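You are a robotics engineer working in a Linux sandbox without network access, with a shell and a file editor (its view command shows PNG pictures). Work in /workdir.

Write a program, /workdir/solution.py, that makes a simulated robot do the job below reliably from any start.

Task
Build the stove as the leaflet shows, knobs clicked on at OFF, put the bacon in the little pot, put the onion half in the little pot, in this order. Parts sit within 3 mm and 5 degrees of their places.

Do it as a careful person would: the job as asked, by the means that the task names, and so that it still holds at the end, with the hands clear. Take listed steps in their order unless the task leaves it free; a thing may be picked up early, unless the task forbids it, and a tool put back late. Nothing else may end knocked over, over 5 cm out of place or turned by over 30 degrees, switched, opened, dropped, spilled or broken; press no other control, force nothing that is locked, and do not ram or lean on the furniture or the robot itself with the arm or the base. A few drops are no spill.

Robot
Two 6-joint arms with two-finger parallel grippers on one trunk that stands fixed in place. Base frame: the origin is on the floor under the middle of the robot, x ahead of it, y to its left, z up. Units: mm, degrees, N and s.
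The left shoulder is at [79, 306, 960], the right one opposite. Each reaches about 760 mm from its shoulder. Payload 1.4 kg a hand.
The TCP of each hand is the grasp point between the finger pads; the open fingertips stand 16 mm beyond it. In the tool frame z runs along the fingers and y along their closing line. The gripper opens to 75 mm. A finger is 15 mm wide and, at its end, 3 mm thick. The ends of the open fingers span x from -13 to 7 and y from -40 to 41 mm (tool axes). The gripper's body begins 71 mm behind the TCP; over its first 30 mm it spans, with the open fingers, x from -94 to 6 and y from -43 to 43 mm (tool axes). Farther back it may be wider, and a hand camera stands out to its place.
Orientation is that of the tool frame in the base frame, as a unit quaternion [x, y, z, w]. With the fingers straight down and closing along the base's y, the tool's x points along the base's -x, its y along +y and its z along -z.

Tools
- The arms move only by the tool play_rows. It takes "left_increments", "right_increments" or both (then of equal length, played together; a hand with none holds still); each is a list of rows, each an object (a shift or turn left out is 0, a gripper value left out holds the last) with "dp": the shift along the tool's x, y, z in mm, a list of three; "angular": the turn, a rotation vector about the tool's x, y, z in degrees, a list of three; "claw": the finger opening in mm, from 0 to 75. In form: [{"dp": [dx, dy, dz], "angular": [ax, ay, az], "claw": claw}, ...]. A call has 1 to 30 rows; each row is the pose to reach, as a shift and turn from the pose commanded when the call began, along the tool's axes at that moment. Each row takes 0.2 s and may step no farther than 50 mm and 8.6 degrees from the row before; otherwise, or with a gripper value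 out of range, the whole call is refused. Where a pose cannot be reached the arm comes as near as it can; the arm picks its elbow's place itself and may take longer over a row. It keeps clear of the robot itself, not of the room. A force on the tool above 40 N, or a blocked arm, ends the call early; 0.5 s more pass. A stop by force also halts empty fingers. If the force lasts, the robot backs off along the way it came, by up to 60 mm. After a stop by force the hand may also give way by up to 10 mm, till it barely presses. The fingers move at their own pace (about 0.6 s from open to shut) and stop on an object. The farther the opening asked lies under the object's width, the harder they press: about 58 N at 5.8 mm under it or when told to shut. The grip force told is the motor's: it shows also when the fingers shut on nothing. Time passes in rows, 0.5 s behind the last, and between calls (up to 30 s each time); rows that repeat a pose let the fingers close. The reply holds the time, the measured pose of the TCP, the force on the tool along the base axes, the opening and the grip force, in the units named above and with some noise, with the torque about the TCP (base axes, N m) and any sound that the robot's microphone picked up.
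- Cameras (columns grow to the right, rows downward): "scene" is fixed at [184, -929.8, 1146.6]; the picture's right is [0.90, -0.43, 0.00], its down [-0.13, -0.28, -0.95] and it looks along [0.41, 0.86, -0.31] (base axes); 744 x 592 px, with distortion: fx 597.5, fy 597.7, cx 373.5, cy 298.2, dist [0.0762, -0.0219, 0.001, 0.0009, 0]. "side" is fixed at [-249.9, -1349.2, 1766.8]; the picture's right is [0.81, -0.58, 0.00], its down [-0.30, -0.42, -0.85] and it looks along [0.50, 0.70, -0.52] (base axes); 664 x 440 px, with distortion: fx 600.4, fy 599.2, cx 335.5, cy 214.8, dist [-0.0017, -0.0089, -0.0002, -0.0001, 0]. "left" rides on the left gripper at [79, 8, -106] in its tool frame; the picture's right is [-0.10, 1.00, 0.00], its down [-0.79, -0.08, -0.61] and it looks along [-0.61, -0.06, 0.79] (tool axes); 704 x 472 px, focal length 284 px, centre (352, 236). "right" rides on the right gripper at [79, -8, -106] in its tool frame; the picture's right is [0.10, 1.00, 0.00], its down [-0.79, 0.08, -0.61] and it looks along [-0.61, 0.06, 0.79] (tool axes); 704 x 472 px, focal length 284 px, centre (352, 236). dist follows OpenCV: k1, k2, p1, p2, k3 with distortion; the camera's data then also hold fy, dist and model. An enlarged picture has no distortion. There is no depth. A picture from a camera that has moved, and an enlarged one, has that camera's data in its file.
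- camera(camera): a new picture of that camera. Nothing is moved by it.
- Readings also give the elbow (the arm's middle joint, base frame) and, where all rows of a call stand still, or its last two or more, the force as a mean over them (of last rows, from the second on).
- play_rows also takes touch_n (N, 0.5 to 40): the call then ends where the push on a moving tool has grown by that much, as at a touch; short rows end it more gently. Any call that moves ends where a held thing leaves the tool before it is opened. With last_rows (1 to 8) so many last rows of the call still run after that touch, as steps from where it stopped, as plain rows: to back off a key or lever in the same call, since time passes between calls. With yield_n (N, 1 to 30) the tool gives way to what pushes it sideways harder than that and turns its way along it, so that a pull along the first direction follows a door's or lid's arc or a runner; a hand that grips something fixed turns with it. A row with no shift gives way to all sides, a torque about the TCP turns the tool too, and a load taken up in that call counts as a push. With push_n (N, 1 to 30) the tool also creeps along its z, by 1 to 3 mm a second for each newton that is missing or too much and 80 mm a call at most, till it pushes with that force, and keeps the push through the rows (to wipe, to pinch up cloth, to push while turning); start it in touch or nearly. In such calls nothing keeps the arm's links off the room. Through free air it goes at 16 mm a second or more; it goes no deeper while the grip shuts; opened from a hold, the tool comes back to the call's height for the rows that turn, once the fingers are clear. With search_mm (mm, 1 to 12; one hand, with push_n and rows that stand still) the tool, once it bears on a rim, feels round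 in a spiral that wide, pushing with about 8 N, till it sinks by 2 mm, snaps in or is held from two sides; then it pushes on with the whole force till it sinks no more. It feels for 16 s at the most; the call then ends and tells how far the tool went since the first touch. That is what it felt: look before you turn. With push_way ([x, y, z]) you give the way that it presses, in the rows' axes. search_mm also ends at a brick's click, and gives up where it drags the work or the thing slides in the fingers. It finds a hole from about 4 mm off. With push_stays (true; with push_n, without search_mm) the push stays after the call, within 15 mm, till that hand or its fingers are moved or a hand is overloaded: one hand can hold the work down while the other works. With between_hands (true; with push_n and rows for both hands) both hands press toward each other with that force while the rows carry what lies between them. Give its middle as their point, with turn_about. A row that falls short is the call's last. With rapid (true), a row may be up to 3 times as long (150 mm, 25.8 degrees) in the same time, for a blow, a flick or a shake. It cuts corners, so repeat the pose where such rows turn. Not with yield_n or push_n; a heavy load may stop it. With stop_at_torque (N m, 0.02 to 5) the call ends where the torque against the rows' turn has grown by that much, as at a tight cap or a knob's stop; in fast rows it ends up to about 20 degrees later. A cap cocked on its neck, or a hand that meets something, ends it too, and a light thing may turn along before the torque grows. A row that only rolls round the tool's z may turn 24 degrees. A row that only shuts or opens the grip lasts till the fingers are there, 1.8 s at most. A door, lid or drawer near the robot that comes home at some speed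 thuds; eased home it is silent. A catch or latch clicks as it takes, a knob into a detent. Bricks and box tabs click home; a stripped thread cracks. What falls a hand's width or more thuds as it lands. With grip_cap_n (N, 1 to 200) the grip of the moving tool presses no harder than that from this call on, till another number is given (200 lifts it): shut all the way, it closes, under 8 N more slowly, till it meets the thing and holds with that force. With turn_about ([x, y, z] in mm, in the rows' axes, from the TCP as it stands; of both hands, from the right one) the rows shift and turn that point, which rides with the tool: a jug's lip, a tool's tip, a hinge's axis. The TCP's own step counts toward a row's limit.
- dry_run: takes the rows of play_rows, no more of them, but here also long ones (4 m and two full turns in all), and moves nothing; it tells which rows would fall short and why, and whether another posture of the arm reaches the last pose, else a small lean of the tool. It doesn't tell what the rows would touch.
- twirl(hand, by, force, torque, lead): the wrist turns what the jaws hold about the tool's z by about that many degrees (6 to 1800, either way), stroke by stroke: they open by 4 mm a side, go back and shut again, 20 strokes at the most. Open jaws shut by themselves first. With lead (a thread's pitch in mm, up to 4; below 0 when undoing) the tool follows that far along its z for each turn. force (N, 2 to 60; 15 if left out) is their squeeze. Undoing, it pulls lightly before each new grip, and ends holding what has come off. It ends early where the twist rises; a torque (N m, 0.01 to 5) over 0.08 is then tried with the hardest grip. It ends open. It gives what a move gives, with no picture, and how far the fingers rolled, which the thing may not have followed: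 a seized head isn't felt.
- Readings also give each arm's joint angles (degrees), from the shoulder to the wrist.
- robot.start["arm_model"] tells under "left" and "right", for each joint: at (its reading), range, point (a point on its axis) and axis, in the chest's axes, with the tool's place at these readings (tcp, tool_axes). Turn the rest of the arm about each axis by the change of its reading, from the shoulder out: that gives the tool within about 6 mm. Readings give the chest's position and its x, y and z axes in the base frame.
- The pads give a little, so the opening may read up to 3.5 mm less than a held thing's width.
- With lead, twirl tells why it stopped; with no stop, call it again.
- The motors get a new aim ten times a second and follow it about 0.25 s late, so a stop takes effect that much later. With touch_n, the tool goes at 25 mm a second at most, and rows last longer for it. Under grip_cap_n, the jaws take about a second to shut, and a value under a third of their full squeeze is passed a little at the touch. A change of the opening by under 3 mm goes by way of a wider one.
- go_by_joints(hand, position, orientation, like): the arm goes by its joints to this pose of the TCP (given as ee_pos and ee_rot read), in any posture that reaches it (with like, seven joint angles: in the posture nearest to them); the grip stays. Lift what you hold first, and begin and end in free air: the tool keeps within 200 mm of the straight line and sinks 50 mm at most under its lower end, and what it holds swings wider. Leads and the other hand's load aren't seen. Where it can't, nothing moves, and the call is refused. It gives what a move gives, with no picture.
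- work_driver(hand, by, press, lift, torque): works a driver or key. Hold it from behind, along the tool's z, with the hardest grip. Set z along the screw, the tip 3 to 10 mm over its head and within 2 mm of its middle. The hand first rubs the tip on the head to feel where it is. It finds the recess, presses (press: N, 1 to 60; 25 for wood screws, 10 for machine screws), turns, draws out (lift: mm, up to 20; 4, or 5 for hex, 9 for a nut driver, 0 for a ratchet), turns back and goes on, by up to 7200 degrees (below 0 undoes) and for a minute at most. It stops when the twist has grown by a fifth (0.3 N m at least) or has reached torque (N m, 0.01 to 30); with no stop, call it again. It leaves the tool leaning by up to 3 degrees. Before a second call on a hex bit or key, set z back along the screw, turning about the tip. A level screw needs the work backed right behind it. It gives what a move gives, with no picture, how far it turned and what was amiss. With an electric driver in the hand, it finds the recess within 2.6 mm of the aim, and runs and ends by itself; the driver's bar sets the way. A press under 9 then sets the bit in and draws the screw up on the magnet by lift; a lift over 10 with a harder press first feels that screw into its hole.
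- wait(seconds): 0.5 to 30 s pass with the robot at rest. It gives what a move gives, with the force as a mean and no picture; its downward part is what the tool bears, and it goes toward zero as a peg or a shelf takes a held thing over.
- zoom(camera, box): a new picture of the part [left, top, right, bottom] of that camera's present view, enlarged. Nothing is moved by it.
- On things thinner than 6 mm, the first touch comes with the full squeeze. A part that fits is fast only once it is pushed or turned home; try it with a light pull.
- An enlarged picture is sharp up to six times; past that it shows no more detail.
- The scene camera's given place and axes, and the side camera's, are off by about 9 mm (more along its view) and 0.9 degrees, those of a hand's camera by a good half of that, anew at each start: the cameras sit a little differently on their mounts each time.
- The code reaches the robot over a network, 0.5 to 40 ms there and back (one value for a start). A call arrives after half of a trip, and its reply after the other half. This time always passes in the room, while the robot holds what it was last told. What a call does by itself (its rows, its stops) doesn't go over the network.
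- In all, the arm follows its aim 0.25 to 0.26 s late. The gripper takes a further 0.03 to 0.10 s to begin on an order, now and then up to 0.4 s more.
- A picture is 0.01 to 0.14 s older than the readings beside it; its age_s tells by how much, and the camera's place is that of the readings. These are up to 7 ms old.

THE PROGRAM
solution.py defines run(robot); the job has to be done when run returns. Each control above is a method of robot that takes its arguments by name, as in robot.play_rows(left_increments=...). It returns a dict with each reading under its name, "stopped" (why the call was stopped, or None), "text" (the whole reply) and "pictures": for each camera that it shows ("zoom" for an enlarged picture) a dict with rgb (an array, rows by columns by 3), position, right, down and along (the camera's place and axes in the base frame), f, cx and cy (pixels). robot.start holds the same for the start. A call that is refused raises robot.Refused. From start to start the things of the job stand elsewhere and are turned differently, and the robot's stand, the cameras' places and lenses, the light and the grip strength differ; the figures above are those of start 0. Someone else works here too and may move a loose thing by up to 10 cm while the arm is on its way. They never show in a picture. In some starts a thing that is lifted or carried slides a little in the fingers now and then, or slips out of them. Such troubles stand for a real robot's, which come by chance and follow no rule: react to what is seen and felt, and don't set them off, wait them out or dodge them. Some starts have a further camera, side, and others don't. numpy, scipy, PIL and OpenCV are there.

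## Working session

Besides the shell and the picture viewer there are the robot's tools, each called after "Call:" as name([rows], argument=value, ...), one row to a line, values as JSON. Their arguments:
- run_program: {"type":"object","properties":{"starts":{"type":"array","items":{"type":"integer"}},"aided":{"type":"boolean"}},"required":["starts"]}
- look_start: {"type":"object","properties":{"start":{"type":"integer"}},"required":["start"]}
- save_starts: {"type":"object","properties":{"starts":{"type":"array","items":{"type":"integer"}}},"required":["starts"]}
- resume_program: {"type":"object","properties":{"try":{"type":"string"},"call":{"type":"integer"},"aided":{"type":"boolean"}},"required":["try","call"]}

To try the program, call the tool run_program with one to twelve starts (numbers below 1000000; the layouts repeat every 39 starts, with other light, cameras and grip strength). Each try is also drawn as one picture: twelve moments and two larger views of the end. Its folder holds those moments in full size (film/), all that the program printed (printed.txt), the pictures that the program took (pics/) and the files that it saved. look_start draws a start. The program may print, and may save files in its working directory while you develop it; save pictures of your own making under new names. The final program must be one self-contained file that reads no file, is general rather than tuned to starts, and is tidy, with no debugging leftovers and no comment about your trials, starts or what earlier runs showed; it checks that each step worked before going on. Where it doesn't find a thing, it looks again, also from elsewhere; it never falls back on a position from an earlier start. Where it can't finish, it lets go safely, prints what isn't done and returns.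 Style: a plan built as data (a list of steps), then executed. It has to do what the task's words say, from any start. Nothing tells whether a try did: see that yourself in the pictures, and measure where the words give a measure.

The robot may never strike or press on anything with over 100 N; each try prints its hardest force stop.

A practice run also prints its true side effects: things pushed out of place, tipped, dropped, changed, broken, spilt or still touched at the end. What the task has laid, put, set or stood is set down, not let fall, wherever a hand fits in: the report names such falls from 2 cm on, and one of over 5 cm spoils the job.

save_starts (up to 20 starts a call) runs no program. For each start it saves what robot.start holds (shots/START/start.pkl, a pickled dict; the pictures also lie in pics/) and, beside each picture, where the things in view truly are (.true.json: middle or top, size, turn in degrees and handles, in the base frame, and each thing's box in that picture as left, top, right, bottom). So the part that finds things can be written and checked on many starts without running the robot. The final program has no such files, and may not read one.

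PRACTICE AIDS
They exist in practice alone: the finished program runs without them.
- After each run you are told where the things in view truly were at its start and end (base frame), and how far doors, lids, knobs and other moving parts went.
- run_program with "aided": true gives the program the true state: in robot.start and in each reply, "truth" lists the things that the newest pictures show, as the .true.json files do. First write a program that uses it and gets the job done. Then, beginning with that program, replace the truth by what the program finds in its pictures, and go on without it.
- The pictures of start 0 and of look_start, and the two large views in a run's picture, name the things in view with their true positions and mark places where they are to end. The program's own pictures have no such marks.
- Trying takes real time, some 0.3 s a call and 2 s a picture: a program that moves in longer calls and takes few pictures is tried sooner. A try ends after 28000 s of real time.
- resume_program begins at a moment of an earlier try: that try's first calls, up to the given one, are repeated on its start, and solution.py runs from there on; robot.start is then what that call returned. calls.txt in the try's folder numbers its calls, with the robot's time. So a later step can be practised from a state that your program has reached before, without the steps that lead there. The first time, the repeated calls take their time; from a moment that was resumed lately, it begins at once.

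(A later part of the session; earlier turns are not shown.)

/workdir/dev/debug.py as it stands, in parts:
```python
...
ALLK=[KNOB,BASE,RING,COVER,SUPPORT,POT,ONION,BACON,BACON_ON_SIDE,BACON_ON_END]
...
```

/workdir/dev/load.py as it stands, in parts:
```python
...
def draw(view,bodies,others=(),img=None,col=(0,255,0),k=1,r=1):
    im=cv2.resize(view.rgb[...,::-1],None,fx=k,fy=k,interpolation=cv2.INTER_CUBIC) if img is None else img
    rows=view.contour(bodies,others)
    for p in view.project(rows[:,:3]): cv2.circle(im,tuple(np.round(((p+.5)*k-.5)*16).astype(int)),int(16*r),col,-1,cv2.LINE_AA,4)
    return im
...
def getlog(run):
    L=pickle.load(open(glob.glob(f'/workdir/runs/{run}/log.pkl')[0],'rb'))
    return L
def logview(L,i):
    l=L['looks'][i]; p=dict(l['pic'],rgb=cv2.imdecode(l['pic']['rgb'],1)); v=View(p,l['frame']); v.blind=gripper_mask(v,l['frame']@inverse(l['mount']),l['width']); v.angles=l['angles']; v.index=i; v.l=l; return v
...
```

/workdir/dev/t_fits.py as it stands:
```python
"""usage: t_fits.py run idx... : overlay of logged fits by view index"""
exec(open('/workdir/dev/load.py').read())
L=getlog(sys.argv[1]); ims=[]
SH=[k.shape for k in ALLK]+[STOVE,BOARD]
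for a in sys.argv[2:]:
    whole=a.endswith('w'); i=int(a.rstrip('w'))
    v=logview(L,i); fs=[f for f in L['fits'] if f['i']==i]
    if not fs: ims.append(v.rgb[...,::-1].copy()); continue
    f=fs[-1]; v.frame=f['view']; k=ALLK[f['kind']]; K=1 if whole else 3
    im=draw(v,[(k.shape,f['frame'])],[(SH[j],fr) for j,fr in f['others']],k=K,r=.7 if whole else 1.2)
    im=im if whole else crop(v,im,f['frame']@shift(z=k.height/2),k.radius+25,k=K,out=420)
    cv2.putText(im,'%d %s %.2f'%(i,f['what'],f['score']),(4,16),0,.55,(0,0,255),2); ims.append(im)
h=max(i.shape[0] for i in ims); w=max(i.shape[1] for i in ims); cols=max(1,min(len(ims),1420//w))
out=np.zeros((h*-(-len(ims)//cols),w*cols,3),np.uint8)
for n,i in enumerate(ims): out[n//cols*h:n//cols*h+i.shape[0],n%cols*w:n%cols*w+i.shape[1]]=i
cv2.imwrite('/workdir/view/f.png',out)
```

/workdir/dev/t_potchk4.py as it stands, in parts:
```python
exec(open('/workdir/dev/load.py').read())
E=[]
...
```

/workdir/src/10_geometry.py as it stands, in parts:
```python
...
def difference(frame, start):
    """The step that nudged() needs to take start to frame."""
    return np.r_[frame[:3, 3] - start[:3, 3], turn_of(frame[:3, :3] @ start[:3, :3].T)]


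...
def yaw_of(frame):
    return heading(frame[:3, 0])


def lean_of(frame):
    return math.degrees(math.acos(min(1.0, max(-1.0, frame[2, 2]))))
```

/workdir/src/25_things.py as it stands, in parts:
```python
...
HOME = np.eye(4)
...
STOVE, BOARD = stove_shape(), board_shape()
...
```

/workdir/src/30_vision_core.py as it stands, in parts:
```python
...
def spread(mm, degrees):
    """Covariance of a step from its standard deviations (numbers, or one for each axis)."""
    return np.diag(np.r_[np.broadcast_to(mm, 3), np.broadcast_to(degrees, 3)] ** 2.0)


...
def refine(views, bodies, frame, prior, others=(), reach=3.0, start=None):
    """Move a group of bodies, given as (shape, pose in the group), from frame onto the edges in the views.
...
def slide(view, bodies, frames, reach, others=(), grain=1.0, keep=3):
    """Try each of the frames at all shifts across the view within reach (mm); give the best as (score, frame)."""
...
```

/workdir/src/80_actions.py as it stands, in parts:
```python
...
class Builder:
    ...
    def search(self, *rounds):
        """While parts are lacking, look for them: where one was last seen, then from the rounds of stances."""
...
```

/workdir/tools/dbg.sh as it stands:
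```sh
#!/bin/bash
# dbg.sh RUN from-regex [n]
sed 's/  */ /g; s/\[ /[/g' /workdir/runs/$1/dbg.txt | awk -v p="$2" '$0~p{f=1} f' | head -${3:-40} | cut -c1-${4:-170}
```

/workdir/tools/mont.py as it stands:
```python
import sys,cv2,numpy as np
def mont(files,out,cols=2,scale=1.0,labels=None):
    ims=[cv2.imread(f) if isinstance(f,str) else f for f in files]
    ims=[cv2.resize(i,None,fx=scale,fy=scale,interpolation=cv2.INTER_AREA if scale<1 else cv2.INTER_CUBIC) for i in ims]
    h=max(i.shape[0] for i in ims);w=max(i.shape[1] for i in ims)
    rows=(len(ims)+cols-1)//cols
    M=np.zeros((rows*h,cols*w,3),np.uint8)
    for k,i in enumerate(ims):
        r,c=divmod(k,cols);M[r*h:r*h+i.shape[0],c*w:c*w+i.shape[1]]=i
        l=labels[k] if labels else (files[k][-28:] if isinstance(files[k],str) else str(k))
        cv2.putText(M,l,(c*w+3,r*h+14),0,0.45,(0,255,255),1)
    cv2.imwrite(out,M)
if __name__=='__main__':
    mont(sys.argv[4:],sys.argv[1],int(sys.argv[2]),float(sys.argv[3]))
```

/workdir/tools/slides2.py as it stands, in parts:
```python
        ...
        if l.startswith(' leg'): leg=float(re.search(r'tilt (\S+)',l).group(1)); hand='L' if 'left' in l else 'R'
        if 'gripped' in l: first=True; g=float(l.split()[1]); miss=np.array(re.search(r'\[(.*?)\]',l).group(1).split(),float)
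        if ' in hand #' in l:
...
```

```bash
cd /workdir && cat tools/potacc.py; python tools/potacc.py '030*'; ls runs/031_start22; python - <<'EOF'
import pickle
L=pickle.load(open('/workdir/runs/030_start46/log.pkl','rb'))
T=L['looks'][-1]['truth']
print(T if not isinstance(T,list) else [t for t in T if 'pot' in t['name']][:1])
EOF
```

```text
import glob,re,sys
import numpy as np
num=r'-?\d+\.?\d*'
for f in sorted(sum((glob.glob(f'/workdir/runs/{p}/dbg.txt') for p in sys.argv[1:]),[])):
    lines=open(f).read().splitlines(); low=None; food=False
    for i,l in enumerate(lines):
        if 'lowered' in l: low=[float(x) for x in re.findall(num,l)][:3]
        if 'leg little pot' in l: leg=l
        if re.search(r'check #\d+ little pot',l) and i+1<len(lines) and 'TRUE' in lines[i+1]:
            m=[float(x) for x in re.findall(num,l[l.index('['):])]; t=[float(x) for x in re.findall(num,lines[i+1][lines[i+1].index('['):])]
            print(f.split('/')[-2],leg.split()[3],'low',low[:2],'meas %.1f %.1f z %.1f yaw %.1f'%(m[0],m[1],m[2],m[5]),'true %.1f %.1f yaw %.0f'%(t[0],t[1],t[3]),'|t| %.1f'%np.hypot(*t[:2]),'err %.1f %.1f'%(m[0]-t[0],m[1]-t[1]))
030_start18 right low [-0.71, -0.54] meas 1.4 -1.7 z -0.4 yaw -178.7 true 1.0 -2.0 yaw 1 |t| 2.2 err 0.4 0.3
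030_start18 right low [-0.71, -0.54] meas 1.6 -1.4 z -0.3 yaw 1.5 true 1.0 -2.0 yaw 1 |t| 2.2 err 0.6 0.6
030_start18 left low [-0.34, 0.2] meas -0.2 -1.1 z 0.1 yaw -179.4 true -1.0 -1.0 yaw 1 |t| 1.4 err 0.8 -0.1
030_start18 left low [1.04, -0.43] meas -0.3 -1.0 z -0.1 yaw -179.2 true -1.0 -1.0 yaw 1 |t| 1.4 err 0.7 0.0
030_start19 left low [0.46, -1.14] meas 4.2 2.8 z -0.2 yaw 179.9 true 4.0 2.0 yaw 0 |t| 4.5 err 0.2 0.8
030_start19 left low [0.46, -1.14] meas 3.8 2.9 z -0.1 yaw 1.1 true 4.0 2.0 yaw 0 |t| 4.5 err -0.2 0.9
030_start19 left low [-0.64, -0.53] meas 0.6 0.9 z -0.1 yaw 0.6 true 0.0 -0.0 yaw 0 |t| 0.0 err 0.6 0.9
030_start19 left low [-0.64, -0.53] meas 0.3 1.0 z -0.3 yaw 0.9 true 0.0 0.0 yaw 0 |t| 0.0 err 0.3 1.0
030_start19 left low [0.03, -0.81] meas 0.9 0.8 z -0.2 yaw 0.1 true 0.0 -0.0 yaw 0 |t| 0.0 err 0.9 0.8
030_start41 left low [-0.22, 0.63] meas 0.3 -0.7 z -0.3 yaw 179.7 true -0.4 -0.2 yaw 0 |t| 0.5 err 0.8 -0.5
030_start41 left low [0.39, 0.97] meas 0.5 -0.8 z -0.2 yaw -0.2 true -0.4 -0.2 yaw 0 |t| 0.5 err 0.9 -0.5
030_start42 left low [-0.31, -0.35] meas 1.5 0.9 z -0.0 yaw 0.8 true 0.5 1.6 yaw 0 |t| 1.6 err 1.0 -0.6
030_start42 left low [-0.31, -0.35] meas 1.2 1.0 z -0.0 yaw 0.8 true 0.5 1.6 yaw 0 |t| 1.6 err 0.7 -0.5
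030_start42 left low [-0.17, 0.13] meas 1.6 1.0 z -0.1 yaw -179.4 true 0.5 1.6 yaw 0 |t| 1.6 err 1.1 -0.6
030_start42 left low [-0.17, 0.13] meas 1.4 1.1 z -0.1 yaw -179.3 true 0.5 1.6 yaw 0 |t| 1.6 err 0.9 -0.5
030_start44 left low [0.76, -0.07] meas 1.1 2.0 z 0.0 yaw 178.0 true 1.0 1.0 yaw -2 |t| 1.4 err 0.1 1.0
030_start44 left low [0.76, -0.07] meas 0.9 1.5 z 0.1 yaw 179.0 true 1.0 1.0 yaw -2 |t| 1.4 err -0.1 0.5
030_start44 left low [0.76, -0.07] meas 0.0 1.6 z 1.4 yaw -1.0 true 1.0 1.0 yaw -2 |t| 1.4 err -1.0 0.6
030_start44 left low [-1.17, -0.18] meas 0.7 -0.8 z 0.1 yaw -179.5 true 1.0 -1.0 yaw 0 |t| 1.4 err -0.3 0.2
030_start44 left low [-0.21, -0.25] meas -0.3 -1.4 z -0.1 yaw -0.5 true -0.0 -2.0 yaw -1 |t| 2.0 err -0.3 0.6
030_start46 right low [-0.55, -0.62] meas -0.2 0.8 z -0.5 yaw 178.8 true 0.0 0.0 yaw -1 |t| 0.0 err -0.2 0.8
030_start46 right low [0.2, -0.43] meas -0.7 -1.6 z 0.3 yaw -2.6 true -1.0 -2.0 yaw -3 |t| 2.2 err 0.3 0.4
030_start46 right low [0.2, -0.43] meas -0.7 -1.3 z 0.2 yaw -2.5 true -1.0 -2.0 yaw -3 |t| 2.2 err 0.3 0.7
030_start48 right low [-0.31, 0.08] meas -2.0 2.8 z -0.9 yaw 1.9 true -1.0 2.0 yaw 2 |t| 2.2 err -1.0 0.8
030_start48 right low [-0.31, 0.08] meas -1.0 2.5 z 0.0 yaw 1.8 true -1.0 2.0 yaw 2 |t| 2.2 err 0.0 0.5
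030_start48 right low [-0.31, 0.08] meas -1.6 2.3 z -0.1 yaw 1.4 true -1.0 2.0 yaw 2 |t| 2.2 err -0.6 0.3
030_start48 left low [-1.07, 0.76] meas 0.7 1.0 z 0.1 yaw 0.4 true 0.0 1.0 yaw 1 |t| 1.0 err 0.7 -0.0
030_start48 left low [0.56, 0.42] meas -0.8 1.2 z -1.1 yaw 0.9 true -0.0 1.0 yaw 1 |t| 1.0 err -0.8 0.2
030_start51 right low [-0.83, 1.04] meas -2.9 0.4 z -0.8 yaw 0.4 true -2.0 0.0 yaw 0 |t| 2.0 err -0.9 0.4
030_start51 right low [-0.83, 1.04] meas -2.2 -0.2 z -0.2 yaw -179.6 true -2.0 0.0 yaw 0 |t| 2.0 err -0.2 -0.2
030_start51 right low [-0.83, 1.04] meas -1.6 -0.5 z 0.7 yaw 0.7 true -2.0 0.0 yaw 0 |t| 2.0 err 0.4 -0.5
030_start51 left low [-0.26, 0.57] meas 0.8 1.2 z -0.2 yaw -0.1 true 0.0 1.0 yaw 0 |t| 1.0 err 0.8 0.2
030_start51 left low [-0.26, 0.57] meas 0.4 0.4 z 0.1 yaw -179.7 true 0.0 1.0 yaw 0 |t| 1.0 err 0.4 -0.6
030_start51 left low [0.04, 0.48] meas -0.3 1.3 z -0.8 yaw 0.7 true 0.0 1.0 yaw 0 |t| 1.0 err -0.3 0.3
030_start55 right low [0.12, 0.6] meas -0.6 0.7 z 0.5 yaw -0.4 true -1.0 1.0 yaw 0 |t| 1.4 err 0.4 -0.3
030_start55 right low [1.41, -1.25] meas -0.5 1.5 z -0.2 yaw -0.5 true -1.0 1.0 yaw 0 |t| 1.4 err 0.6 0.5
030_start55 right low [1.41, -1.25] meas -1.1 0.9 z 0.4 yaw -179.8 true -1.0 1.0 yaw 0 |t| 1.4 err -0.1 -0.1
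calls.txt
dbg.txt
film
film.png
log.pkl
pics
printed.txt
solution.py
[{'name': 'little pot', 'centre': [561.0, 44.0, 870.0], 'size': [156.0, 122.0, 56.0], 'yaw': -93.0, 'tilt': 0, 'foot_top_z': [842.0, 898.0]}]
```

```bash
cd /workdir && cat dev/load.py; cat > dev/t_foodgap.py <<'EOF'
exec(open('/workdir/dev/load.py').read())
import glob
for d in sorted(sum((glob.glob(f'/workdir/runs/{p}') for p in sys.argv[1:]),[])):
    run=d.split('/')[-1]
    try: L=getlog(run)
    except Exception as e: print(run,e); continue
    notes=L['notes']; out=[]; pot=None; leg=None; last=None
    for i,l in enumerate(notes):
        if l.startswith(' leg'): leg=l
        m=re.search(r'check #(\d+) (little pot|bacon|onion half)',l)
        if 'lowered' in l: low=np.array(re.search(r'\[(.*?)\]',l).group(1).split(),float)[:3]
        if m:
            T=L['looks'][int(m.group(1))]['truth']
            if not T: continue
            p=[t for t in T if t['name']=='little pot']
            if not p: continue
            now=np.r_[p[0]['centre'][:2],p[0]['yaw']]
            if m.group(2)!='little pot' and pot is not None and leg is not last:
                w=leg.split(); k=w.index('tilt'); last=leg
                print(run,m.group(2)[:5],w[k-2],'cost',w[k-1],'tilt',w[k+1],'low',low,'pot moved',now-pot)
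            pot=now
EOF
export OMP_NUM_THREADS=1 OPENBLAS_NUM_THREADS=1; python dev/t_foodgap.py '028*' '029*' '030*' | sed 's/  */ /g' > view/fg.txt; wc -l view/fg.txt; grep -v "moved \[0. 0. 0.\]" view/fg.txt
```

```text
import glob,sys,pickle,time
sys.path[:0]=['/workdir/tools','/workdir/dev']
for _f in sorted(glob.glob('/workdir/src/*.py')):
    exec(compile(open(_f).read(),_f,'exec'))
np.set_printoptions(precision=2,suppress=True,linewidth=200)
from mont import mont
def draw(view,bodies,others=(),img=None,col=(0,255,0),k=1,r=1):
    im=cv2.resize(view.rgb[...,::-1],None,fx=k,fy=k,interpolation=cv2.INTER_CUBIC) if img is None else img
    rows=view.contour(bodies,others)
    for p in view.project(rows[:,:3]): cv2.circle(im,tuple(np.round(((p+.5)*k-.5)*16).astype(int)),int(16*r),col,-1,cv2.LINE_AA,4)
    return im
def crop(view,im,frame,rad,k=1,out=460):
    c=carry(inverse(view.frame),frame[:3,3]); p=view.pixels(c)*k; s=rad*view.f/c[2]*k
    M=np.array([[out/2/s,0,out/2-p[0]*out/2/s],[0,out/2/s,out/2-p[1]*out/2/s]])
    return cv2.warpAffine(im,M,(out,out),flags=cv2.INTER_AREA if s>out/2 else cv2.INTER_CUBIC)
exec(open('/workdir/dev/debug.py').read())
def getlog(run):
    L=pickle.load(open(glob.glob(f'/workdir/runs/{run}/log.pkl')[0],'rb'))
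    return L
def logview(L,i):
    l=L['looks'][i]; p=dict(l['pic'],rgb=cv2.imdecode(l['pic']['rgb'],1)); v=View(p,l['frame']); v.blind=gripper_mask(v,l['frame']@inverse(l['mount']),l['width']); v.angles=l['angles']; v.index=i; v.l=l; return v
class FakeRobot:
    def __init__(s,start): s.start=start
NAMES={'alloy ring base':BASE,'bacon':BACON,'black flame cover':COVER,'brass flame ring':RING,'little pot':POT,'onion half':ONION,'pan support':SUPPORT,'stove knob':KNOB}
def truth(s):
    from lay import things
    return things(s%39)
def survey_views(s,calibrated=True):
    L=getlog(f'009_start{s}'); cal=Calibration(); arms={h:Arm(FakeRobot(L['start']),h,cal) for h in SIDES}
    if calibrated:
        cal.state=L['state'].copy(); cal.covariance=L['cov'].copy(); cal.errors(1)[3]=0; cal.errors(-1)[3]=0
    V=[]
    for i,l in enumerate(L['looks']):
        v=logview(L,i); v.arm=arms[l['h']]; v.arm.place(v); V.append(v)
    return cal,arms,V
def replay_survey(run,n=14):
    """calibrate on the first n looks of a log; gives scene, views"""
    L=getlog(run); cal=Calibration(); arms={h:Arm(FakeRobot(L['start']),h,cal) for h in SIDES}; V=[]
    for i,l in enumerate(L['looks'][:n]):
        v=logview(L,i); v.arm=arms[l['h']]; v.arm.place(v); V.append(v)
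    sc=Scene(cal); found=[(find_stove(v),v) for v in V[:4]]
    fit,v=max(found,key=lambda p:(p[0].score-.3)*p[0].count); cal.put_stove(fit.frame); cal.absorb(v,fit)
    for i in (4,5,6,0,1,2,3,11,12,13,7,8,9,10):
        v=V[i]; cal.moved(v.arm.side,math.inf); v.arm.place(v); f=fit_stove(sc,v)
        if f.score>.5: cal.absorb(v,f)
    for s in (1,-1): cal.moved(s,math.inf)
    for v in V: v.arm.place(v)
    return sc,V
37 view/fg.txt
028_start2 list index out of range
029_start14 onion left cost 14.91 tilt 28.00 low [-0.7 1.32 -3.71] pot moved [-1. 0. 2.]
030_start44 onion left cost 15.37 tilt 28.00 low [-0.21 -0.25 -2.36] pot moved [-1. 1. -1.]
030_start46 bacon right cost 9.13 tilt 44.00 low [1.23 0.04 0.28] pot moved [-2. 1. -2.]
```

```bash
cd /workdir && cat dev/t_plan.py; cat tools/lay.py; tools/dbg.sh 030_start46 "STEP put the bacon" 16 200; tools/dbg.sh 031_start25 "STEP put the bacon" 120 175 | grep -v "line up\|kept/slid\|candidate\|  stove\| stove "
```

```text
exec(open('/workdir/dev/load.py').read())
def truth_scene(s,off=(0,0,0)):
    S=pickle.load(open(f'/workdir/shots/{s}/start.pkl','rb')); cal=Calibration(); arms=[Arm(FakeRobot(S),h,cal) for h in SIDES]
    T=truth(s); st=[t for t in T if t['name']=='table stove'][0]; cal.put_stove(pose(rot_z(st['yaw']),(*st['centre'][:2],792))); scene=Scene(cal)
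    B={t['name']:t for t in T if 'board' in t['name']}
    l,r=B.get('stove grate board'),B.get('little pot board')
    c=st['centre']
    lp=l['centre'][:2] if l else ([r['centre'][0],r['centre'][1]+630] if r else [c[0]-35,c[1]+315]); rp=r['centre'][:2] if r else [lp[0],lp[1]-630]
    scene.boards=[shift(*lp,740),shift(*rp,740)]
    for t in T:
        if t['name'] in NAMES:
            k=NAMES[t['name']]
            if t['tilt']==90: k=BACON_ON_SIDE; t=dict(t,tilt=0,centre=t['centre'])
            R=scene.rests(k,np.array(t['centre']),t['yaw']); f=min(R,key=lambda f:abs(lean_of(f)-t['tilt'])+abs(carry(f,[0,0,k.height/2])[2]-t['centre'][2]))
            f[:3,3]+=t['centre']-carry(f,[0,0,k.height/2]); scene.loose.append(Thing(k,shift(*off)@f))
    scene.boards=[shift(*off)@b for b in scene.boards]; cal.state[:3]+=off
    return scene,arms
if __name__=='__main__':
  dx=float(([a[1:] for a in sys.argv[1:] if a[0]=='x']+[0])[0]); lim=float(([a[1:] for a in sys.argv[1:] if a[0]=='c']+[0])[0])
  for s in [int(a) for a in sys.argv[1:] if a.isdigit()]:
    scene,arms=truth_scene(s,(dx,0,0)); out=[]; t0=time.time()
    for step in PLAN[:-1]:
        cands=[t for t in scene.loose if t.kind.name==step.name]
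        txt=''; worst=0
        for n in range(3):
            def goals(k): return goals_of(scene,step,k)
            leg,thing=min(((plan_leg(scene,arms,t,goals(t.kind),3),t) for t in cands),key=lambda p:p[0].cost); cands=[thing]; worst=max(worst,leg.cost)
            bl=scene.blocks(thing); a=thing.frame@leg.hold; b=scene.stove@leg.landing@leg.hold
            g=[gaps(bl,x[None],hand_points(leg.width+8)).min() for x in (a,b)]; q=[leg.arm.joints_for(x) for x in (a,b)]
            tilt=np.degrees(np.arctan2(leg.hold[2,0],-leg.hold[2,2]))
            txt+='%s%.0f t%.0f e%.0f/%.0f g%.0f/%.0f'%(leg.arm.hand[0].upper(),leg.cost,tilt,q[0][2],q[1][2],*g)+(' l%.0f'%lean_of(leg.landing) if lean_of(leg.landing)>1 else '')+('' if leg.final else '>')
            if step.seat is None and leg.final: txt+=' d%.0f'%(leg.landing[2,3]-53.9)+' @%.0f,%.0f'%tuple((scene.stove[:3,:3]@(leg.landing-scene.pot.frame)[:3,3])[:2])
            if leg.final:
                scene.loose.remove(thing); thing.frame=leg.landing; scene.built.append(thing)
                if step.seat is None: thing.frame=pose(rot_z(yaw_of(leg.landing)),(*carry(leg.landing,UP*14)[:2],53.9))
                break
            f=scene.stove@leg.landing; thing.frame=pose(rot_z(yaw_of(f)),scene.grounded(f[None,:2,3])[0])
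        if worst>lim or step.seat is None: out.append(step.name.split()[-1][:3]+':'+txt)
    print(s,'%.0fs'%(time.time()-t0),' | '.join(out),flush=True)
import json,glob,sys
def things(s):
    T={}
    for f in glob.glob(f'/workdir/shots/{s}/pics/*.true.json'):
        for t in json.load(open(f))['things']:
            if 'centre' in t: T[(t['name'],tuple(t['centre']))]=t
    return [t for k,t in sorted(T.items())]
if __name__=='__main__':
  sh={'alloy ring base':'A','bacon':'bac','black flame cover':'C','brass flame ring':'R','little pot':'pot','onion half':'oni','pan support':'P','stove knob':'K','table stove':'STOVE'}
  for s in range(int(sys.argv[1]),int(sys.argv[2])):
    print(s,' '.join(f"{sh[t['name']]}({t['centre'][0]:.0f},{t['centre'][1]:.0f},{t['centre'][2]:.0f}{'|y%d'%t['yaw'] if t['name'] in('table stove','little pot') else ''}{'|T%d'%t['tilt'] if t['tilt'] else ''})" for t in things(s) if t['name'] in sh))
STEP put the bacon in the little pot 548.10
 leg bacon right 11.61 tilt 44.00 final True [4.73 21.56 144.62 -7.54 128.46 57.99] [33.87 56.72 54.08 26.06 85.65 -4.27]
 inspect #55 bacon 0.67 179 [0.79 -1.36 2.58 -0.47 0.44 -0.73] lean 0.31 z 741.75
 leg bacon right 9.13 tilt 44.00 final True [4.82 21.47 143.48 -5.36 129.16 58.76] [33.87 56.72 54.08 26.06 85.65 -4.27]
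 take miss [1.6 1.32 1.77 0.2 -0.04 -0.04]
 take miss [0.61 0.72 0.29 -0.1 0.24 -0.09]
 gripped 36.30 38.00 9.70 [-0.89 0.33 0.06 -0.23 0.64 -0.12]
 kept/slid 0.70 116.00 0.78 140.83 1.43
 in hand #56 bacon 0.78 140 [1.65 0.18 2.03 0.58 11.44 0.09] lean 9.63 z 925.14
 stove 0.58 350.37 [-1.61 -0.78 -0.16 -0.33 0.05 -0.02]
 line up [0. 0.81 0. -0.32 0.48 0. ]
 line up [0. 0.73 0. -0.29 0.25 0. ]
 line up [0. 0.72 0. -0.27 0.18 0. ]
 line up [0. 0.74 0. -0.28 -0.18 0. ]
 lowered [1.23 0.04 0.28 0.03 -0.48 -0.29] (0.40 0.60 1.30)
 stove 0.58 858.51 [-1.04 0.44 0.87 0.06 -0.14 -0.19]
STEP put the bacon in the little pot 496.92
 leg bacon left 7.30 tilt 37.00 final True [66.82 52.33 85.91 1.21 99.81 -19.36] [11.45 44.2 70.9 28.09 91.01 1.23]
 inspect #59 bacon 0.44 197 [-19.44 10.86 1.05 14.4 10.26 -13.28] lean 18.61 z 745.00
TROUBLE the bacon is not where it was
STEP put the bacon in the little pot 508.88
 leg bacon right 19.75 tilt 50.00 final False [-20.04 42.25 111.81 -14.51 121.37 29.98] [33.93 32.77 131.71 -33.63 84.68 -3.55]
 inspect #62 bacon 0.47 223 [20.72 -50.82 -0.18 -0.32 0.06 -90.03] lean 0.27 z 743.48
 leg bacon right 2966.69 tilt 53.00 final False [-24.59 46.11 103.04 -14.57 119.76 24.45] [31.14 33.91 127.58 -33.45 82.3 -4.99]
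TROUBLE the bacon cannot be carried to its place from where it seems to be
STEP put the bacon in the little pot 548.82
 leg bacon left 5.63 tilt 33.00 final True [-6.99 21.68 137.87 -10.87 79.68 -16.21] [11.41 48.69 62.63 35.87 90.9 1.28]
 inspect #69 bacon 0.16 227 [1.75 -1.44 -0.41 -0.05 -0.84 -169.41] lean 0.40 z 742.38
TROUBLE the bacon is not where it was
STEP put the bacon in the little pot 592.47
 leg bacon left 6.09 tilt 33.00 final True [59.17 53.16 78.13 20.6 72.88 -30.22] [11.44 49.47 60.33 37.4 90.91 1.3 ]
 inspect #76 bacon 0.50 188 [15.49 -0.25 -7.58 33.88 -13.25 2.16] lean 36.86 z 735.38
 leg bacon left 9.54 tilt 53.00 final True [65.28 65.81 51.39 41.94 90.85 -31.94] [11.64 34.45 94.61 -1.85 91.48 0.96]
 take miss [-0.75 -0.69 -0.62 -0.37 0.07 -0.42]
 gripped 30.10 30.00 12.70 [-0.95 -0.26 -2.52 -0.2 0.14 -0.42]
 in hand #77 bacon 0.40 140 [0.14 0.29 -1.27 -0.89 1.6 -1.21] lean 1.74 z 920.47
 lowered [9.44 -2.05 15.61 -0.47 -2.86 -0.22] (-1.80 0.10 4.80)
 lowered [9.85 -1.87 14.82 -0.42 -2.9 -0.17] (-3.00 1.60 5.50)
 in hand #78 bacon 0.38 161 [0.07 1.94 -0.4 -2.05 0.3 -2.32] lean 2.76 z 924.34
 lowered [1.46 0.09 4.74 0.15 -0.87 0.22] (-3.10 0.80 3.90)
 lowered [5.59 -0.67 4.36 -0.01 -1.68 0.24] (-5.10 0.80 4.10)
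 check #79 bacon 0.73 0 [69.73 -20.78 -53.87 -0.01 -0.01 -98.57] lean 0.01 z 794.70
 check #80 bacon 0.70 0 [12.65 -2.37 -2.13 -0.09 0.52 174.85] lean 0.35 z 846.24
STEP put the onion half in the little pot 674.45
 leg onion half right 25.23 tilt 8.00 final False [-1.05 44.22 96.47 32.11 91.21 8.56] [34.36 45.16 91.62 35.95 89.89 4.1 ]
 inspect #81 onion half 0.77 102 [-11.35 -20.01 1.55 -0.11 0.2 -0. ] lean 0.18 z 741.85
 leg onion half right 22.23 tilt 8.00 final False [-3.86 42.35 99.54 31.05 90.97 5.75] [34.36 45.16 91.62 35.95 89.89 4.1 ]
 take miss [-0.31 -0.69 -0.24 0.05 0.11 0.31]
 gripped 40.20 44 11.30 [-0.91 -0.65 -1.75 0.04 0.04 0.31]
 in hand #82 onion half 0.62 74 [-0.49 -0.07 -0.05 -0.28 -1.05 0.11] lean 1.03 z 770.32
 lowered [0.36 0.53 1.4 0.16 0.29 -0.18] (-1.00 -1.50 2.30)
STEP put the onion half in the little pot 703.40
 leg onion half left 12.13 tilt 22.00 final True [48.3 49.7 82.31 26.25 89.31 -1.62] [10.82 47.77 59.34 51.04 90.4 0.9 ]
 inspect #83 onion half 0.74 102 [-2.2 -5.61 0.45 -0.26 0.06 0. ] lean 0.27 z 749.99
 leg onion half left 9.72 tilt 22.00 final True [48.86 50.1 81.48 26.52 89.31 -1.02] [10.82 47.77 59.34 51.04 90.4 0.9 ]
 take miss [0.96 -0.79 0.23 -0.08 -0.11 0.21]
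 gripped 41.80 44 15.20 [0.12 1.09 -2.55 0.19 -0.2 0.44]
 in hand #84 onion half 0.76 74 [-0.8 -0.23 0.06 0.55 -0.18 -0.12] lean 0.98 z 926.29
 lowered [4.2 -1.49 2.15 -0.26 -0.99 -0.36] (0.10 -0.30 2.30)
 lowered [5.85 -1.98 0.41 -0.38 -1.42 -0.38] (-1.80 -0.20 2.60)
 check #85 onion half 0.43 0 [5.02 -2.87 -12.74 0.17 0.01 -80.01] lean 0.16 z 847.40
STEP see that the little pot still sits right 747.79
 check #86 little pot 0.58 304 [9.15 -3.42 -0.55 0.16 -0.36 2.7 ] lean 0.39 z 842.48
 check #87 little pot 0.57 278 [7.77 -3.69 1.32 0.3 0.24 3.07] lean 0.38 z 844.32
TROUBLE the little pot does not sit right
STEP see that the little pot still sits right 758.26
 leg little pot left 3.74 tilt 28.00 final True [5.72 46.26 59.2 47.2 94.04 6.85] [4.97 44.05 63.5 44.68 92.03 3.59]
 inspect #88 little pot 0.62 270 [0.53 -0.17 -1.17 -0.21 -0.56 0.17] lean 0.33 z 843.15
 leg little pot left 1.79 tilt 28.00 final True [5.68 45.53 60.96 45.6 93.97 7.03] [4.97 44.05 63.5 44.68 92.03 3.59]
 take miss [0.67 0.32 8.67 -0.06 -0.94 0.32]
TROUBLE the fingers did not get round the little pot
STEP see that the little pot still sits right 766.16
 leg little pot left 2.00 tilt 28.00 final True [17.76 49.41 54.24 48.39 92.64 4.42] [17.34 45.61 60.87 45.75 90.77 1.28]
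 inspect #89 little pot 0.58 257 [2.1 -0.44 1.79 -0.97 -0.11 179.5 ] lean 0.30 z 844.95
 leg little pot left 1.96 tilt 28.00 final True [17.65 49.92 52.9 49.18 92.26 3.94] [17.34 45.61 60.87 45.75 90.77 1.28]
 take miss [1.42 -1. 11.2 -0.28 -1.28 -0.24]
TROUBLE the fingers did not get round the little pot
STEP see that the little pot still sits right 774.87
 leg little pot left 3.79 tilt 22.00 final True [15.33 49.94 51.08 59.29 80.13 -26.08] [14.89 46.07 58.25 56.85 79.02 -29.11]
 inspect #90 little pot 0.61 282 [0.64 -2.09 0.55 -0.62 0.25 -0.17] lean 0.64 z 845.49
 leg little pot left 3.15 tilt 22.00 final True [14.69 49.75 51.09 60.58 77.61 -31.45] [14.33 45.54 59.06 57.69 77.26 -34.51]
 take miss [0.66 -0.88 12.53 -0.49 -1.33 -0.35]
TROUBLE the fingers did not get round the little pot
STEP see that the little pot still sits right 782.32
 leg little pot left 5.60 tilt 22.00 final True [8.65 49.24 51.86 63.04 104.94 43.38] [8.11 45.34 59.26 58.83 104.66 40.11]
 inspect #91 little pot 0.65 294 [-0.6 3.07 -0.27 0.93 -0.19 0.1 ] lean 0.38 z 845.23
 leg little pot left 3.48 tilt 22.00 final True [8.76 48.77 52.68 62.63 105.9 43.32] [8.11 45.34 59.26 58.83 104.66 40.11]
 take miss [1.58 0.56 9.12 -0.01 -1.26 -0.14]
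TROUBLE the fingers did not get round the little pot
STEP see that the little pot still sits right 792.11
 leg little pot left 7.52 tilt 37.00 final True [2.1 50.36 54.52 42.35 72.31 -25.99] [1.53 48.68 57.93 41.74 70.33 -28.73]
 inspect #92 little pot 0.57 285 [-0.88 -1.15 0.06 -0.48 0.82 0. ] lean 0.61 z 845.29
 leg little pot left 5.46 tilt 37.00 final True [2.02 51.36 52.65 43.95 71.84 -25.77] [1.53 48.68 57.93 41.74 70.33 -28.73]
 take miss [1.13 -0.99 8.45 -0.41 -0.87 -0.05]
TROUBLE the fingers did not get round the little pot
STEP see that the little pot still sits right 802.27
```

```bash
cd /workdir && export OMP_NUM_THREADS=1 OPENBLAS_NUM_THREADS=1; python dev/t_fits.py 031_start25 59 62 76 77 78 79 80 85 88; grep -n "bacon" runs/031_start25/dbg.txt | head -8 | sed 's/  */ /g' | cut -c1-170
```

```text
52:candidate bacon [ 334.71 -203.75 741.8 ] 0.70 0.58 [ 336.11 -201.26 743.95] 19.86 -76.11
53:candidate bacon [359.71 531.25 741.8 ] 0.53 0.23 [376.52 550.12 740.58] 0.52 97.46
54:candidate bacon [429.71 191.25 798.8 ] 0.44 0.10 [446.37 187.47 796.87] 0.29 58.74
55:survey [502.47 193.52 793.8 1.83] ((little pot [ 579.92 -187.99 750.52]) (brass ring [393.42 -12.13 753.42]) (brass ring [634.38 389.86 748.78]) (pan support [590.12 6
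249:STEP put the bacon in the little pot 496.92
250: leg bacon left 7.30 tilt 37.00 final True [ 66.82 52.33 85.91 1.21 99.81 -19.36] [11.45 44.2 70.9 28.09 91.01 1.23]
251: inspect #59 bacon 0.44 197 [-19.44 10.86 1.05 14.4 10.26 -13.28] lean 18.61 z 745.00
252:TROUBLE the bacon is not where it was
```

View /workdir/view/f.png

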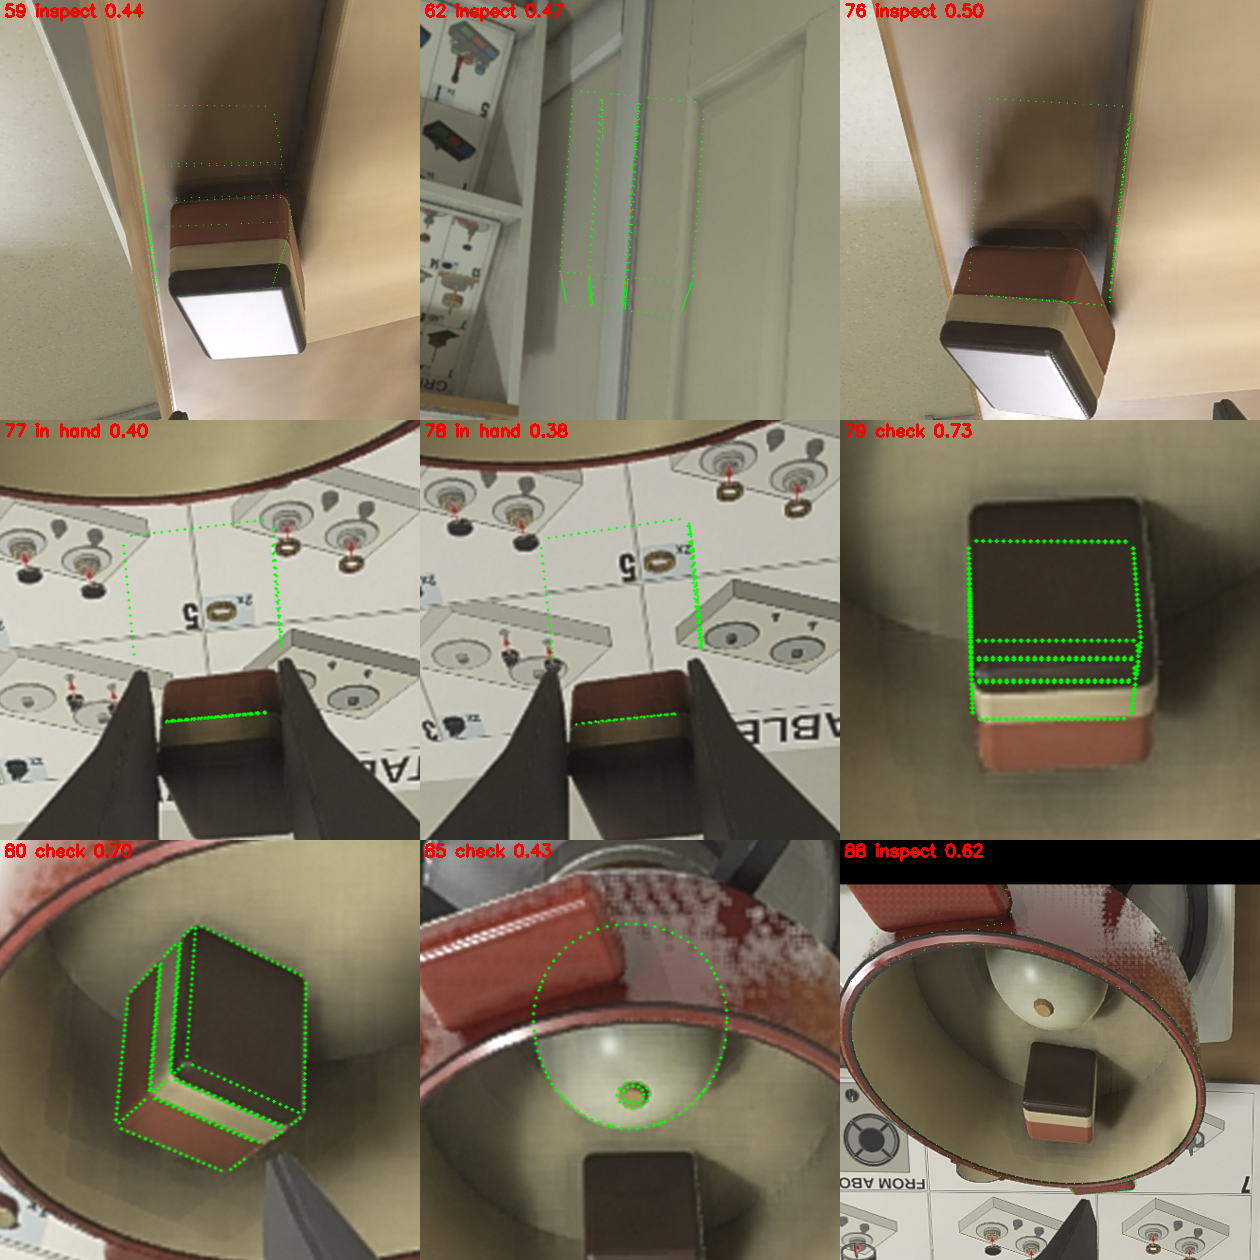

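```bash
cd /workdir && export OMP_NUM_THREADS=1 OPENBLAS_NUM_THREADS=1; tools/dbg.sh 031_start25 "STEP see that the little pot still sits right 802" 30 175 | grep -v "line up\|kept/slid\|candidate"; cat > dev/t_x.py <<'EOF'
exec(open('/workdir/dev/load.py').read())
L=getlog('031_start25'); ims=[]
SH=[k.shape for k in ALLK]+[STOVE,BOARD]
for i in (59,76):
    v=logview(L,i); f=[f for f in L['fits'] if f['i']==i][-1]; v.frame=f['view']; k=ALLK[f['kind']]
    print(f['kind'],f['expected'][:3,3],lean_of(f['expected']),yaw_of(f['expected']),f['expected'][:3,2])
    ims.append(draw(v,[(k.shape,f['expected'])]))
    b=[(k.shape,HOME)]
    for reach in (12,25,40):
        for sc,st in slide(v,b,[f['expected']],reach,grain=1.5,keep=3):
            g=refine([v],b,st,spread(8,8),reach=2.5); print(i,reach,'%.2f'%sc,(st-f['expected'])[:3,3],'%.2f'%g.score,difference(g.frame,f['expected']))
cv2.imwrite('/workdir/view/f.png',np.hstack(ims))
EOF
python dev/t_x.py; grep -n "^board" runs/031_start25/dbg.txt
```

```text
STEP see that the little pot still sits right 802.27
 leg little pot left 10.55 tilt 44.00 final True [21.81 51.92 54.16 39.7 118.38 34.63] [21.83 46.14 65.54 32.38 117.15 31.92]
 inspect #93 little pot 0.59 240 [-0.13 -0.24 -1.21 -0.06 -0.62 0. ] lean 0.25 z 844.08
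 leg little pot left 8.12 tilt 41.00 final True [21.31 53.85 49.68 44.15 116.53 35.34] [21.25 48.43 60. 38.21 115.21 32.65]
 take miss [1.28 -1.36 8.5 -0.82 -1.01 -0.09]
TROUBLE the fingers did not get round the little pot
STEP see that the little pot still sits right 810.99
 leg little pot left 12.63 tilt 53.00 final True [12.93 28.01 102.45 -1.57 73.92 -12.5 ] [11.94 25.95 105.61 -1.79 71.23 -15.12]
 inspect #94 little pot 0.65 180 [-5.69 0.88 -0.91 0.24 0.96 0. ] lean 0.92 z 843.16
 leg little pot left 10.49 tilt 53.00 final True [13. 27.48 102.72 -0.32 73.98 -12.47] [11.94 25.95 105.61 -1.79 71.23 -15.12]
 take miss [-0.82 0. -1.97 0.1 0.22 -0.14]
 take miss [-0.35 -0.11 -1.27 0.03 -0.06 -0.14]
 take miss [-0.1 -0.16 -0.6 0.02 -0.1 -0.14]
 gripped 4.90 3.50 53.50 [0.54 -0.02 0.11 0.12 -0.37 -0.25]
 in hand #95 little pot 0.61 219 [0.74 -3.5 6.91 1.85 -1.96 -3.27] lean 4.63 z 850.60
 stove 0.63 314.81 [-3.4 0. -2.1 0.13 0.79 -0.23]
 lowered [-0.06 1.28 -1.53 -0.22 0.07 0.37] (0.00 0.50 -5.90)
 stove 0.54 792.75 [0.19 0.67 3.4 0.73 0.26 -0.21]
 check #96 little pot 0.59 307 [0.04 2.05 -0.35 0.06 0.47 0.92] lean 0.47 z 842.50
 stove 0.60 667.22 [-1.01 2.17 -0.22 -0.09 0.3 -0.58]
 check #97 little pot 0.59 286 [-1.81 1.81 1.56 -0.52 0.47 -178.66] lean 0.45 z 844.37
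7 [ 336.11 -201.26  743.95] 19.86466297655406 -76.1092400801719 [-0.33 -0.07  0.94]
59 12 0.36 [-12.7   -5.91   8.19] 0.74 [-10.91 -17.66   4.21   0.61  -1.07  -2.42]
59 12 0.35 [-5.78  0.03 -5.64] 0.28 [ -6.69   3.36  -0.92  11.46  -8.28 -14.4 ]
59 12 0.29 [-7.8  -2.06 -0.39] 0.33 [ -5.38 -15.81 -16.55   4.32   4.55  -3.46]
59 25 0.49 [-15.23  -8.51  14.75] 0.73 [-10.89 -17.69   4.19   0.58  -1.14  -2.41]
59 25 0.43 [-13.21  -6.43   9.5 ] 0.73 [-10.9  -17.66   4.21   0.61  -1.13  -2.44]
59 25 0.36 [-5.78  0.03 -5.64] 0.28 [ -6.69   3.36  -0.92  11.46  -8.28 -14.4 ]
59 40 0.52 [-15.23  -8.51  14.75] 0.73 [-10.89 -17.69   4.19   0.58  -1.14  -2.41]
59 40 0.45 [-13.21  -6.43   9.5 ] 0.73 [-10.9  -17.66   4.21   0.61  -1.13  -2.44]
59 40 0.36 [-5.78  0.03 -5.64] 0.28 [ -6.69   3.36  -0.92  11.46  -8.28 -14.4 ]
9 [ 314.82 -179.82  742.97] 0.9377209199022136 -93.63706366481215 [-0.02 -0.    1.  ]
76 12 0.34 [ 7.93  0.37 -3.68] 0.25 [ 7.37  9.8   6.63 -1.81 -1.32 -2.95]
76 12 0.27 [ 1.48 -0.22  0.11] 0.28 [ 2.81  7.99  7.31 -4.47  6.46 -1.79]
76 25 0.38 [ 12.47   4.37 -16.11] 0.33 [ 16.36  10.61 -15.82  16.19  -8.99  -1.03]
76 25 0.36 [ 7.93  0.37 -3.68] 0.25 [ 7.37  9.8   6.63 -1.81 -1.32 -2.95]
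76 25 0.27 [ 2.96 -0.45  0.22] 0.28 [ 2.84  9.08  7.03 -2.87  6.5  -1.59]
76 40 0.40 [ 12.47   4.37 -16.11] 0.33 [ 16.36  10.61 -15.82  16.19  -8.99  -1.03]
76 40 0.37 [ 7.93  0.37 -3.68] 0.25 [ 7.37  9.8   6.63 -1.81 -1.32 -2.95]
76 40 0.31 [ 11.77   2.4  -10.49] 0.35 [ 15.06   9.06 -14.28  12.7   -7.09  -1.49]
15:board 0.38 [ 24.87 292.82 -52.74]
16:board 0.49 [  12.3  -329.55  -53.27]
```

View /workdir/view/f.png

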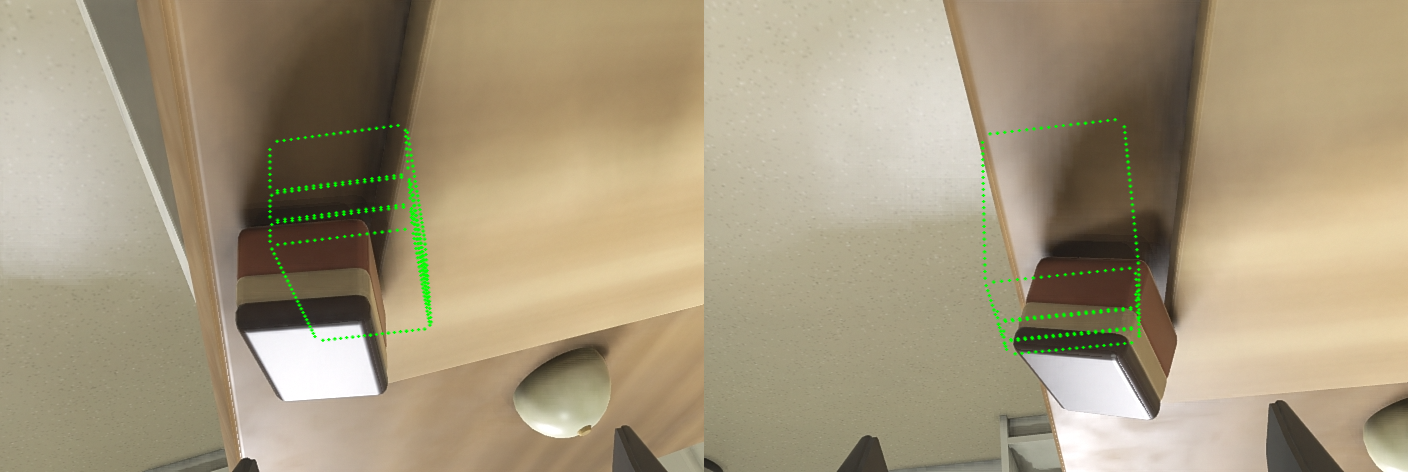

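```bash
cd /workdir && export OMP_NUM_THREADS=1 OPENBLAS_NUM_THREADS=1; python dev/t_calls.py 031_start25 375 396 | cut -c1-200; cat > tools/scores.py <<'EOF'
import re,glob,sys,numpy as np,collections
D=collections.defaultdict(list)
for f in sorted(sum([glob.glob(f'/workdir/runs/{p}/dbg.txt') for p in sys.argv[1:]],[])):
    for l in open(f):
        m=re.search(r'(inspect|in hand) #(\d+) (\D+) (\S+) (\d+) \[',l)
        if m: D[m.group(1),m.group(3)].append((float(m.group(4)),f.split('/')[3].replace('_start','/')+'#'+m.group(2)))
for k in sorted(D):
    a=sorted(D[k]); print(k,len(a),'med',a[len(a)//2][0],' '.join('%.2f:%s'%x for x in a[:7] if x[0]<0.56))
EOF
python tools/scores.py '028*' '029*' '030*' '031*'
```

```text
375 zoom
376 l 11/11 t817.8 [568. 288. 898.] lead 5 1.3 [-0.1 -0.8 0.6 -0.9 0.4 0.4] [2. 44. 62. 51. 95. 8.] F [2.3, 0.0, 0.0] w 33.0 23.5 
377 l 1/1 t818.7 [568. 288. 898.] lead 5 1.3 [-0.1 -0.8 0.7 -1. 0.2 0.4] [2. 44. 62. 51. 95. 8.] F [3.1, 0.2, 0.2] w 42.9 43.0 
378 l 6/6 t820.4 [569. 287. 934.] lead 1 0.3 [0. 0.5 -1.2 0.9 0.1 0. ] [2. 46. 50. 62. 95. 8.] F [-6.0, -0.3, -2.1] w 42.9 
379 anchor
380 l 18/18 t825.5 [564. 170. 935.] lead 12 1.2 [0.1 1.6 -0.4 -0.2 -0.3 -0.4] [15. 52. 40. 67. 92. 5.] F [-0.2, 0.4, 1.3] w 75.0 75.0 
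381 zoom
382 l 11/11 t829.4 [568. 176. 902.] lead 4 0.7 [-0.4 -0.7 1. -1. -0. -0.5] [14. 49. 54. 55. 93. 4.] F [3.5, -1.0, 0.7] w 33.1 23.5 
383 l 1/1 t830.3 [569. 176. 902.] lead 4 0.7 [-0.4 -0.8 1.1 -1. -0. -0.4] [14. 49. 54. 55. 93. 4.] F [2.6, -0.1, 0.9] w 43.1 43.1 
384 l 11/11 t833.0 [572. 174. 938.] lead 3 0.8 [-0.1 0.3 -0.6 1.1 0. -0.1] [14. 52. 38. 66. 93. 4.] F [-0.6, -0.1, 0.4] w 43.1 
385 anchor
386 l 22/22 t838.8 [536. 189. 940.] lead 12 1.6 [-0.4 0.5 1.7 -0.5 -0.4 -0.5] [12. 52. 38. 77. 80. -26.] F [-1.9, 0.4, 0.7] w 75.2 75.0 
387 zoom
388 l 11/11 t842.2 [536. 192. 908.] lead 3 0.7 [-0.3 -0.2 0.6 -0.9 -0.5 -0.4] [11. 48. 52. 66. 78. -31.] F [0.6, -0.8, 1.0] w 36.8 23.5 
389 l 1/1 t843.1 [536. 192. 908.] lead 3 0.8 [-0.3 -0.4 0.8 -1.1 -0.5 -0.4] [11. 48. 52. 66. 78. -31.] F [0.8, -0.4, 0.0] w 46.6 46.8 
390 l 10/10 t845.7 [537. 191. 956.] lead 15 1.4 [-0.1 -1.2 -1.2 1. -0. -0. ] [11. 49. 39. 76. 78. -31.] F [1.3, -0.2, -2.0] w 46.6 
391 anchor
392 l 27/27 t852.4 [540. 270. 941.] lead 11 1.2 [-0.3 1.3 -0. -0.4 -0.6 0.4] [5. 51. 40. 80. 105. 44.] F [1.5, -1.3, 1.3] w 74.9 75.0 
393 l 3/3 t853.5 [540. 270. 941.] lead 11 1.3 [-0.3 1.4 -0.2 -0.1 -0.5 0.4] [5. 51. 40. 79. 105. 44.] F [0.3, 0.1, 1.5] w 74.9 75.0 
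394 zoom
395 l 11/11 t857.3 [539. 274. 905.] lead 4 0.8 [-0.1 -0.6 0.5 -0.5 0.6 -0.5] [5. 47. 54. 68. 106. 44.] F [4.3, -0.3, 1.8] w 30.2 23.5 
('in hand', 'alloy base') 64 med 0.66 0.55:029/0#29
('in hand', 'bacon') 42 med 0.72 0.38:031/25#78 0.40:031/25#77 0.51:031/20#54
('in hand', 'black cover') 72 med 0.77 
('in hand', 'brass ring') 62 med 0.69 0.52:029/17#31 0.54:028/0#38
('in hand', 'knob') 75 med 0.7 
('in hand', 'little pot') 54 med 0.63 0.51:028/0#56 0.52:028/0#58 0.53:029/0#57
('in hand', 'onion half') 44 med 0.71 0.50:029/17#56
('in hand', 'pan support') 61 med 0.74 
('inspect', 'alloy base') 71 med 0.77 0.03:030/42#28 0.06:028/13#29
('inspect', 'bacon') 46 med 0.67 0.16:031/25#69 0.44:031/25#59 0.47:031/25#62 0.50:031/25#76
('inspect', 'black cover') 71 med 0.83 0.14:030/46#34
('inspect', 'brass ring') 66 med 0.79 0.12:031/21#31
('inspect', 'knob') 78 med 0.79 0.31:030/48#15
('inspect', 'little pot') 60 med 0.63 0.08:028/11#52 0.36:028/2#73
('inspect', 'onion half') 42 med 0.75 0.49:028/2#97 0.54:029/0#63
('inspect', 'pan support') 64 med 0.66 0.13:029/14#40 0.50:030/44#42 0.54:031/23#41 0.55:029/17#39
```

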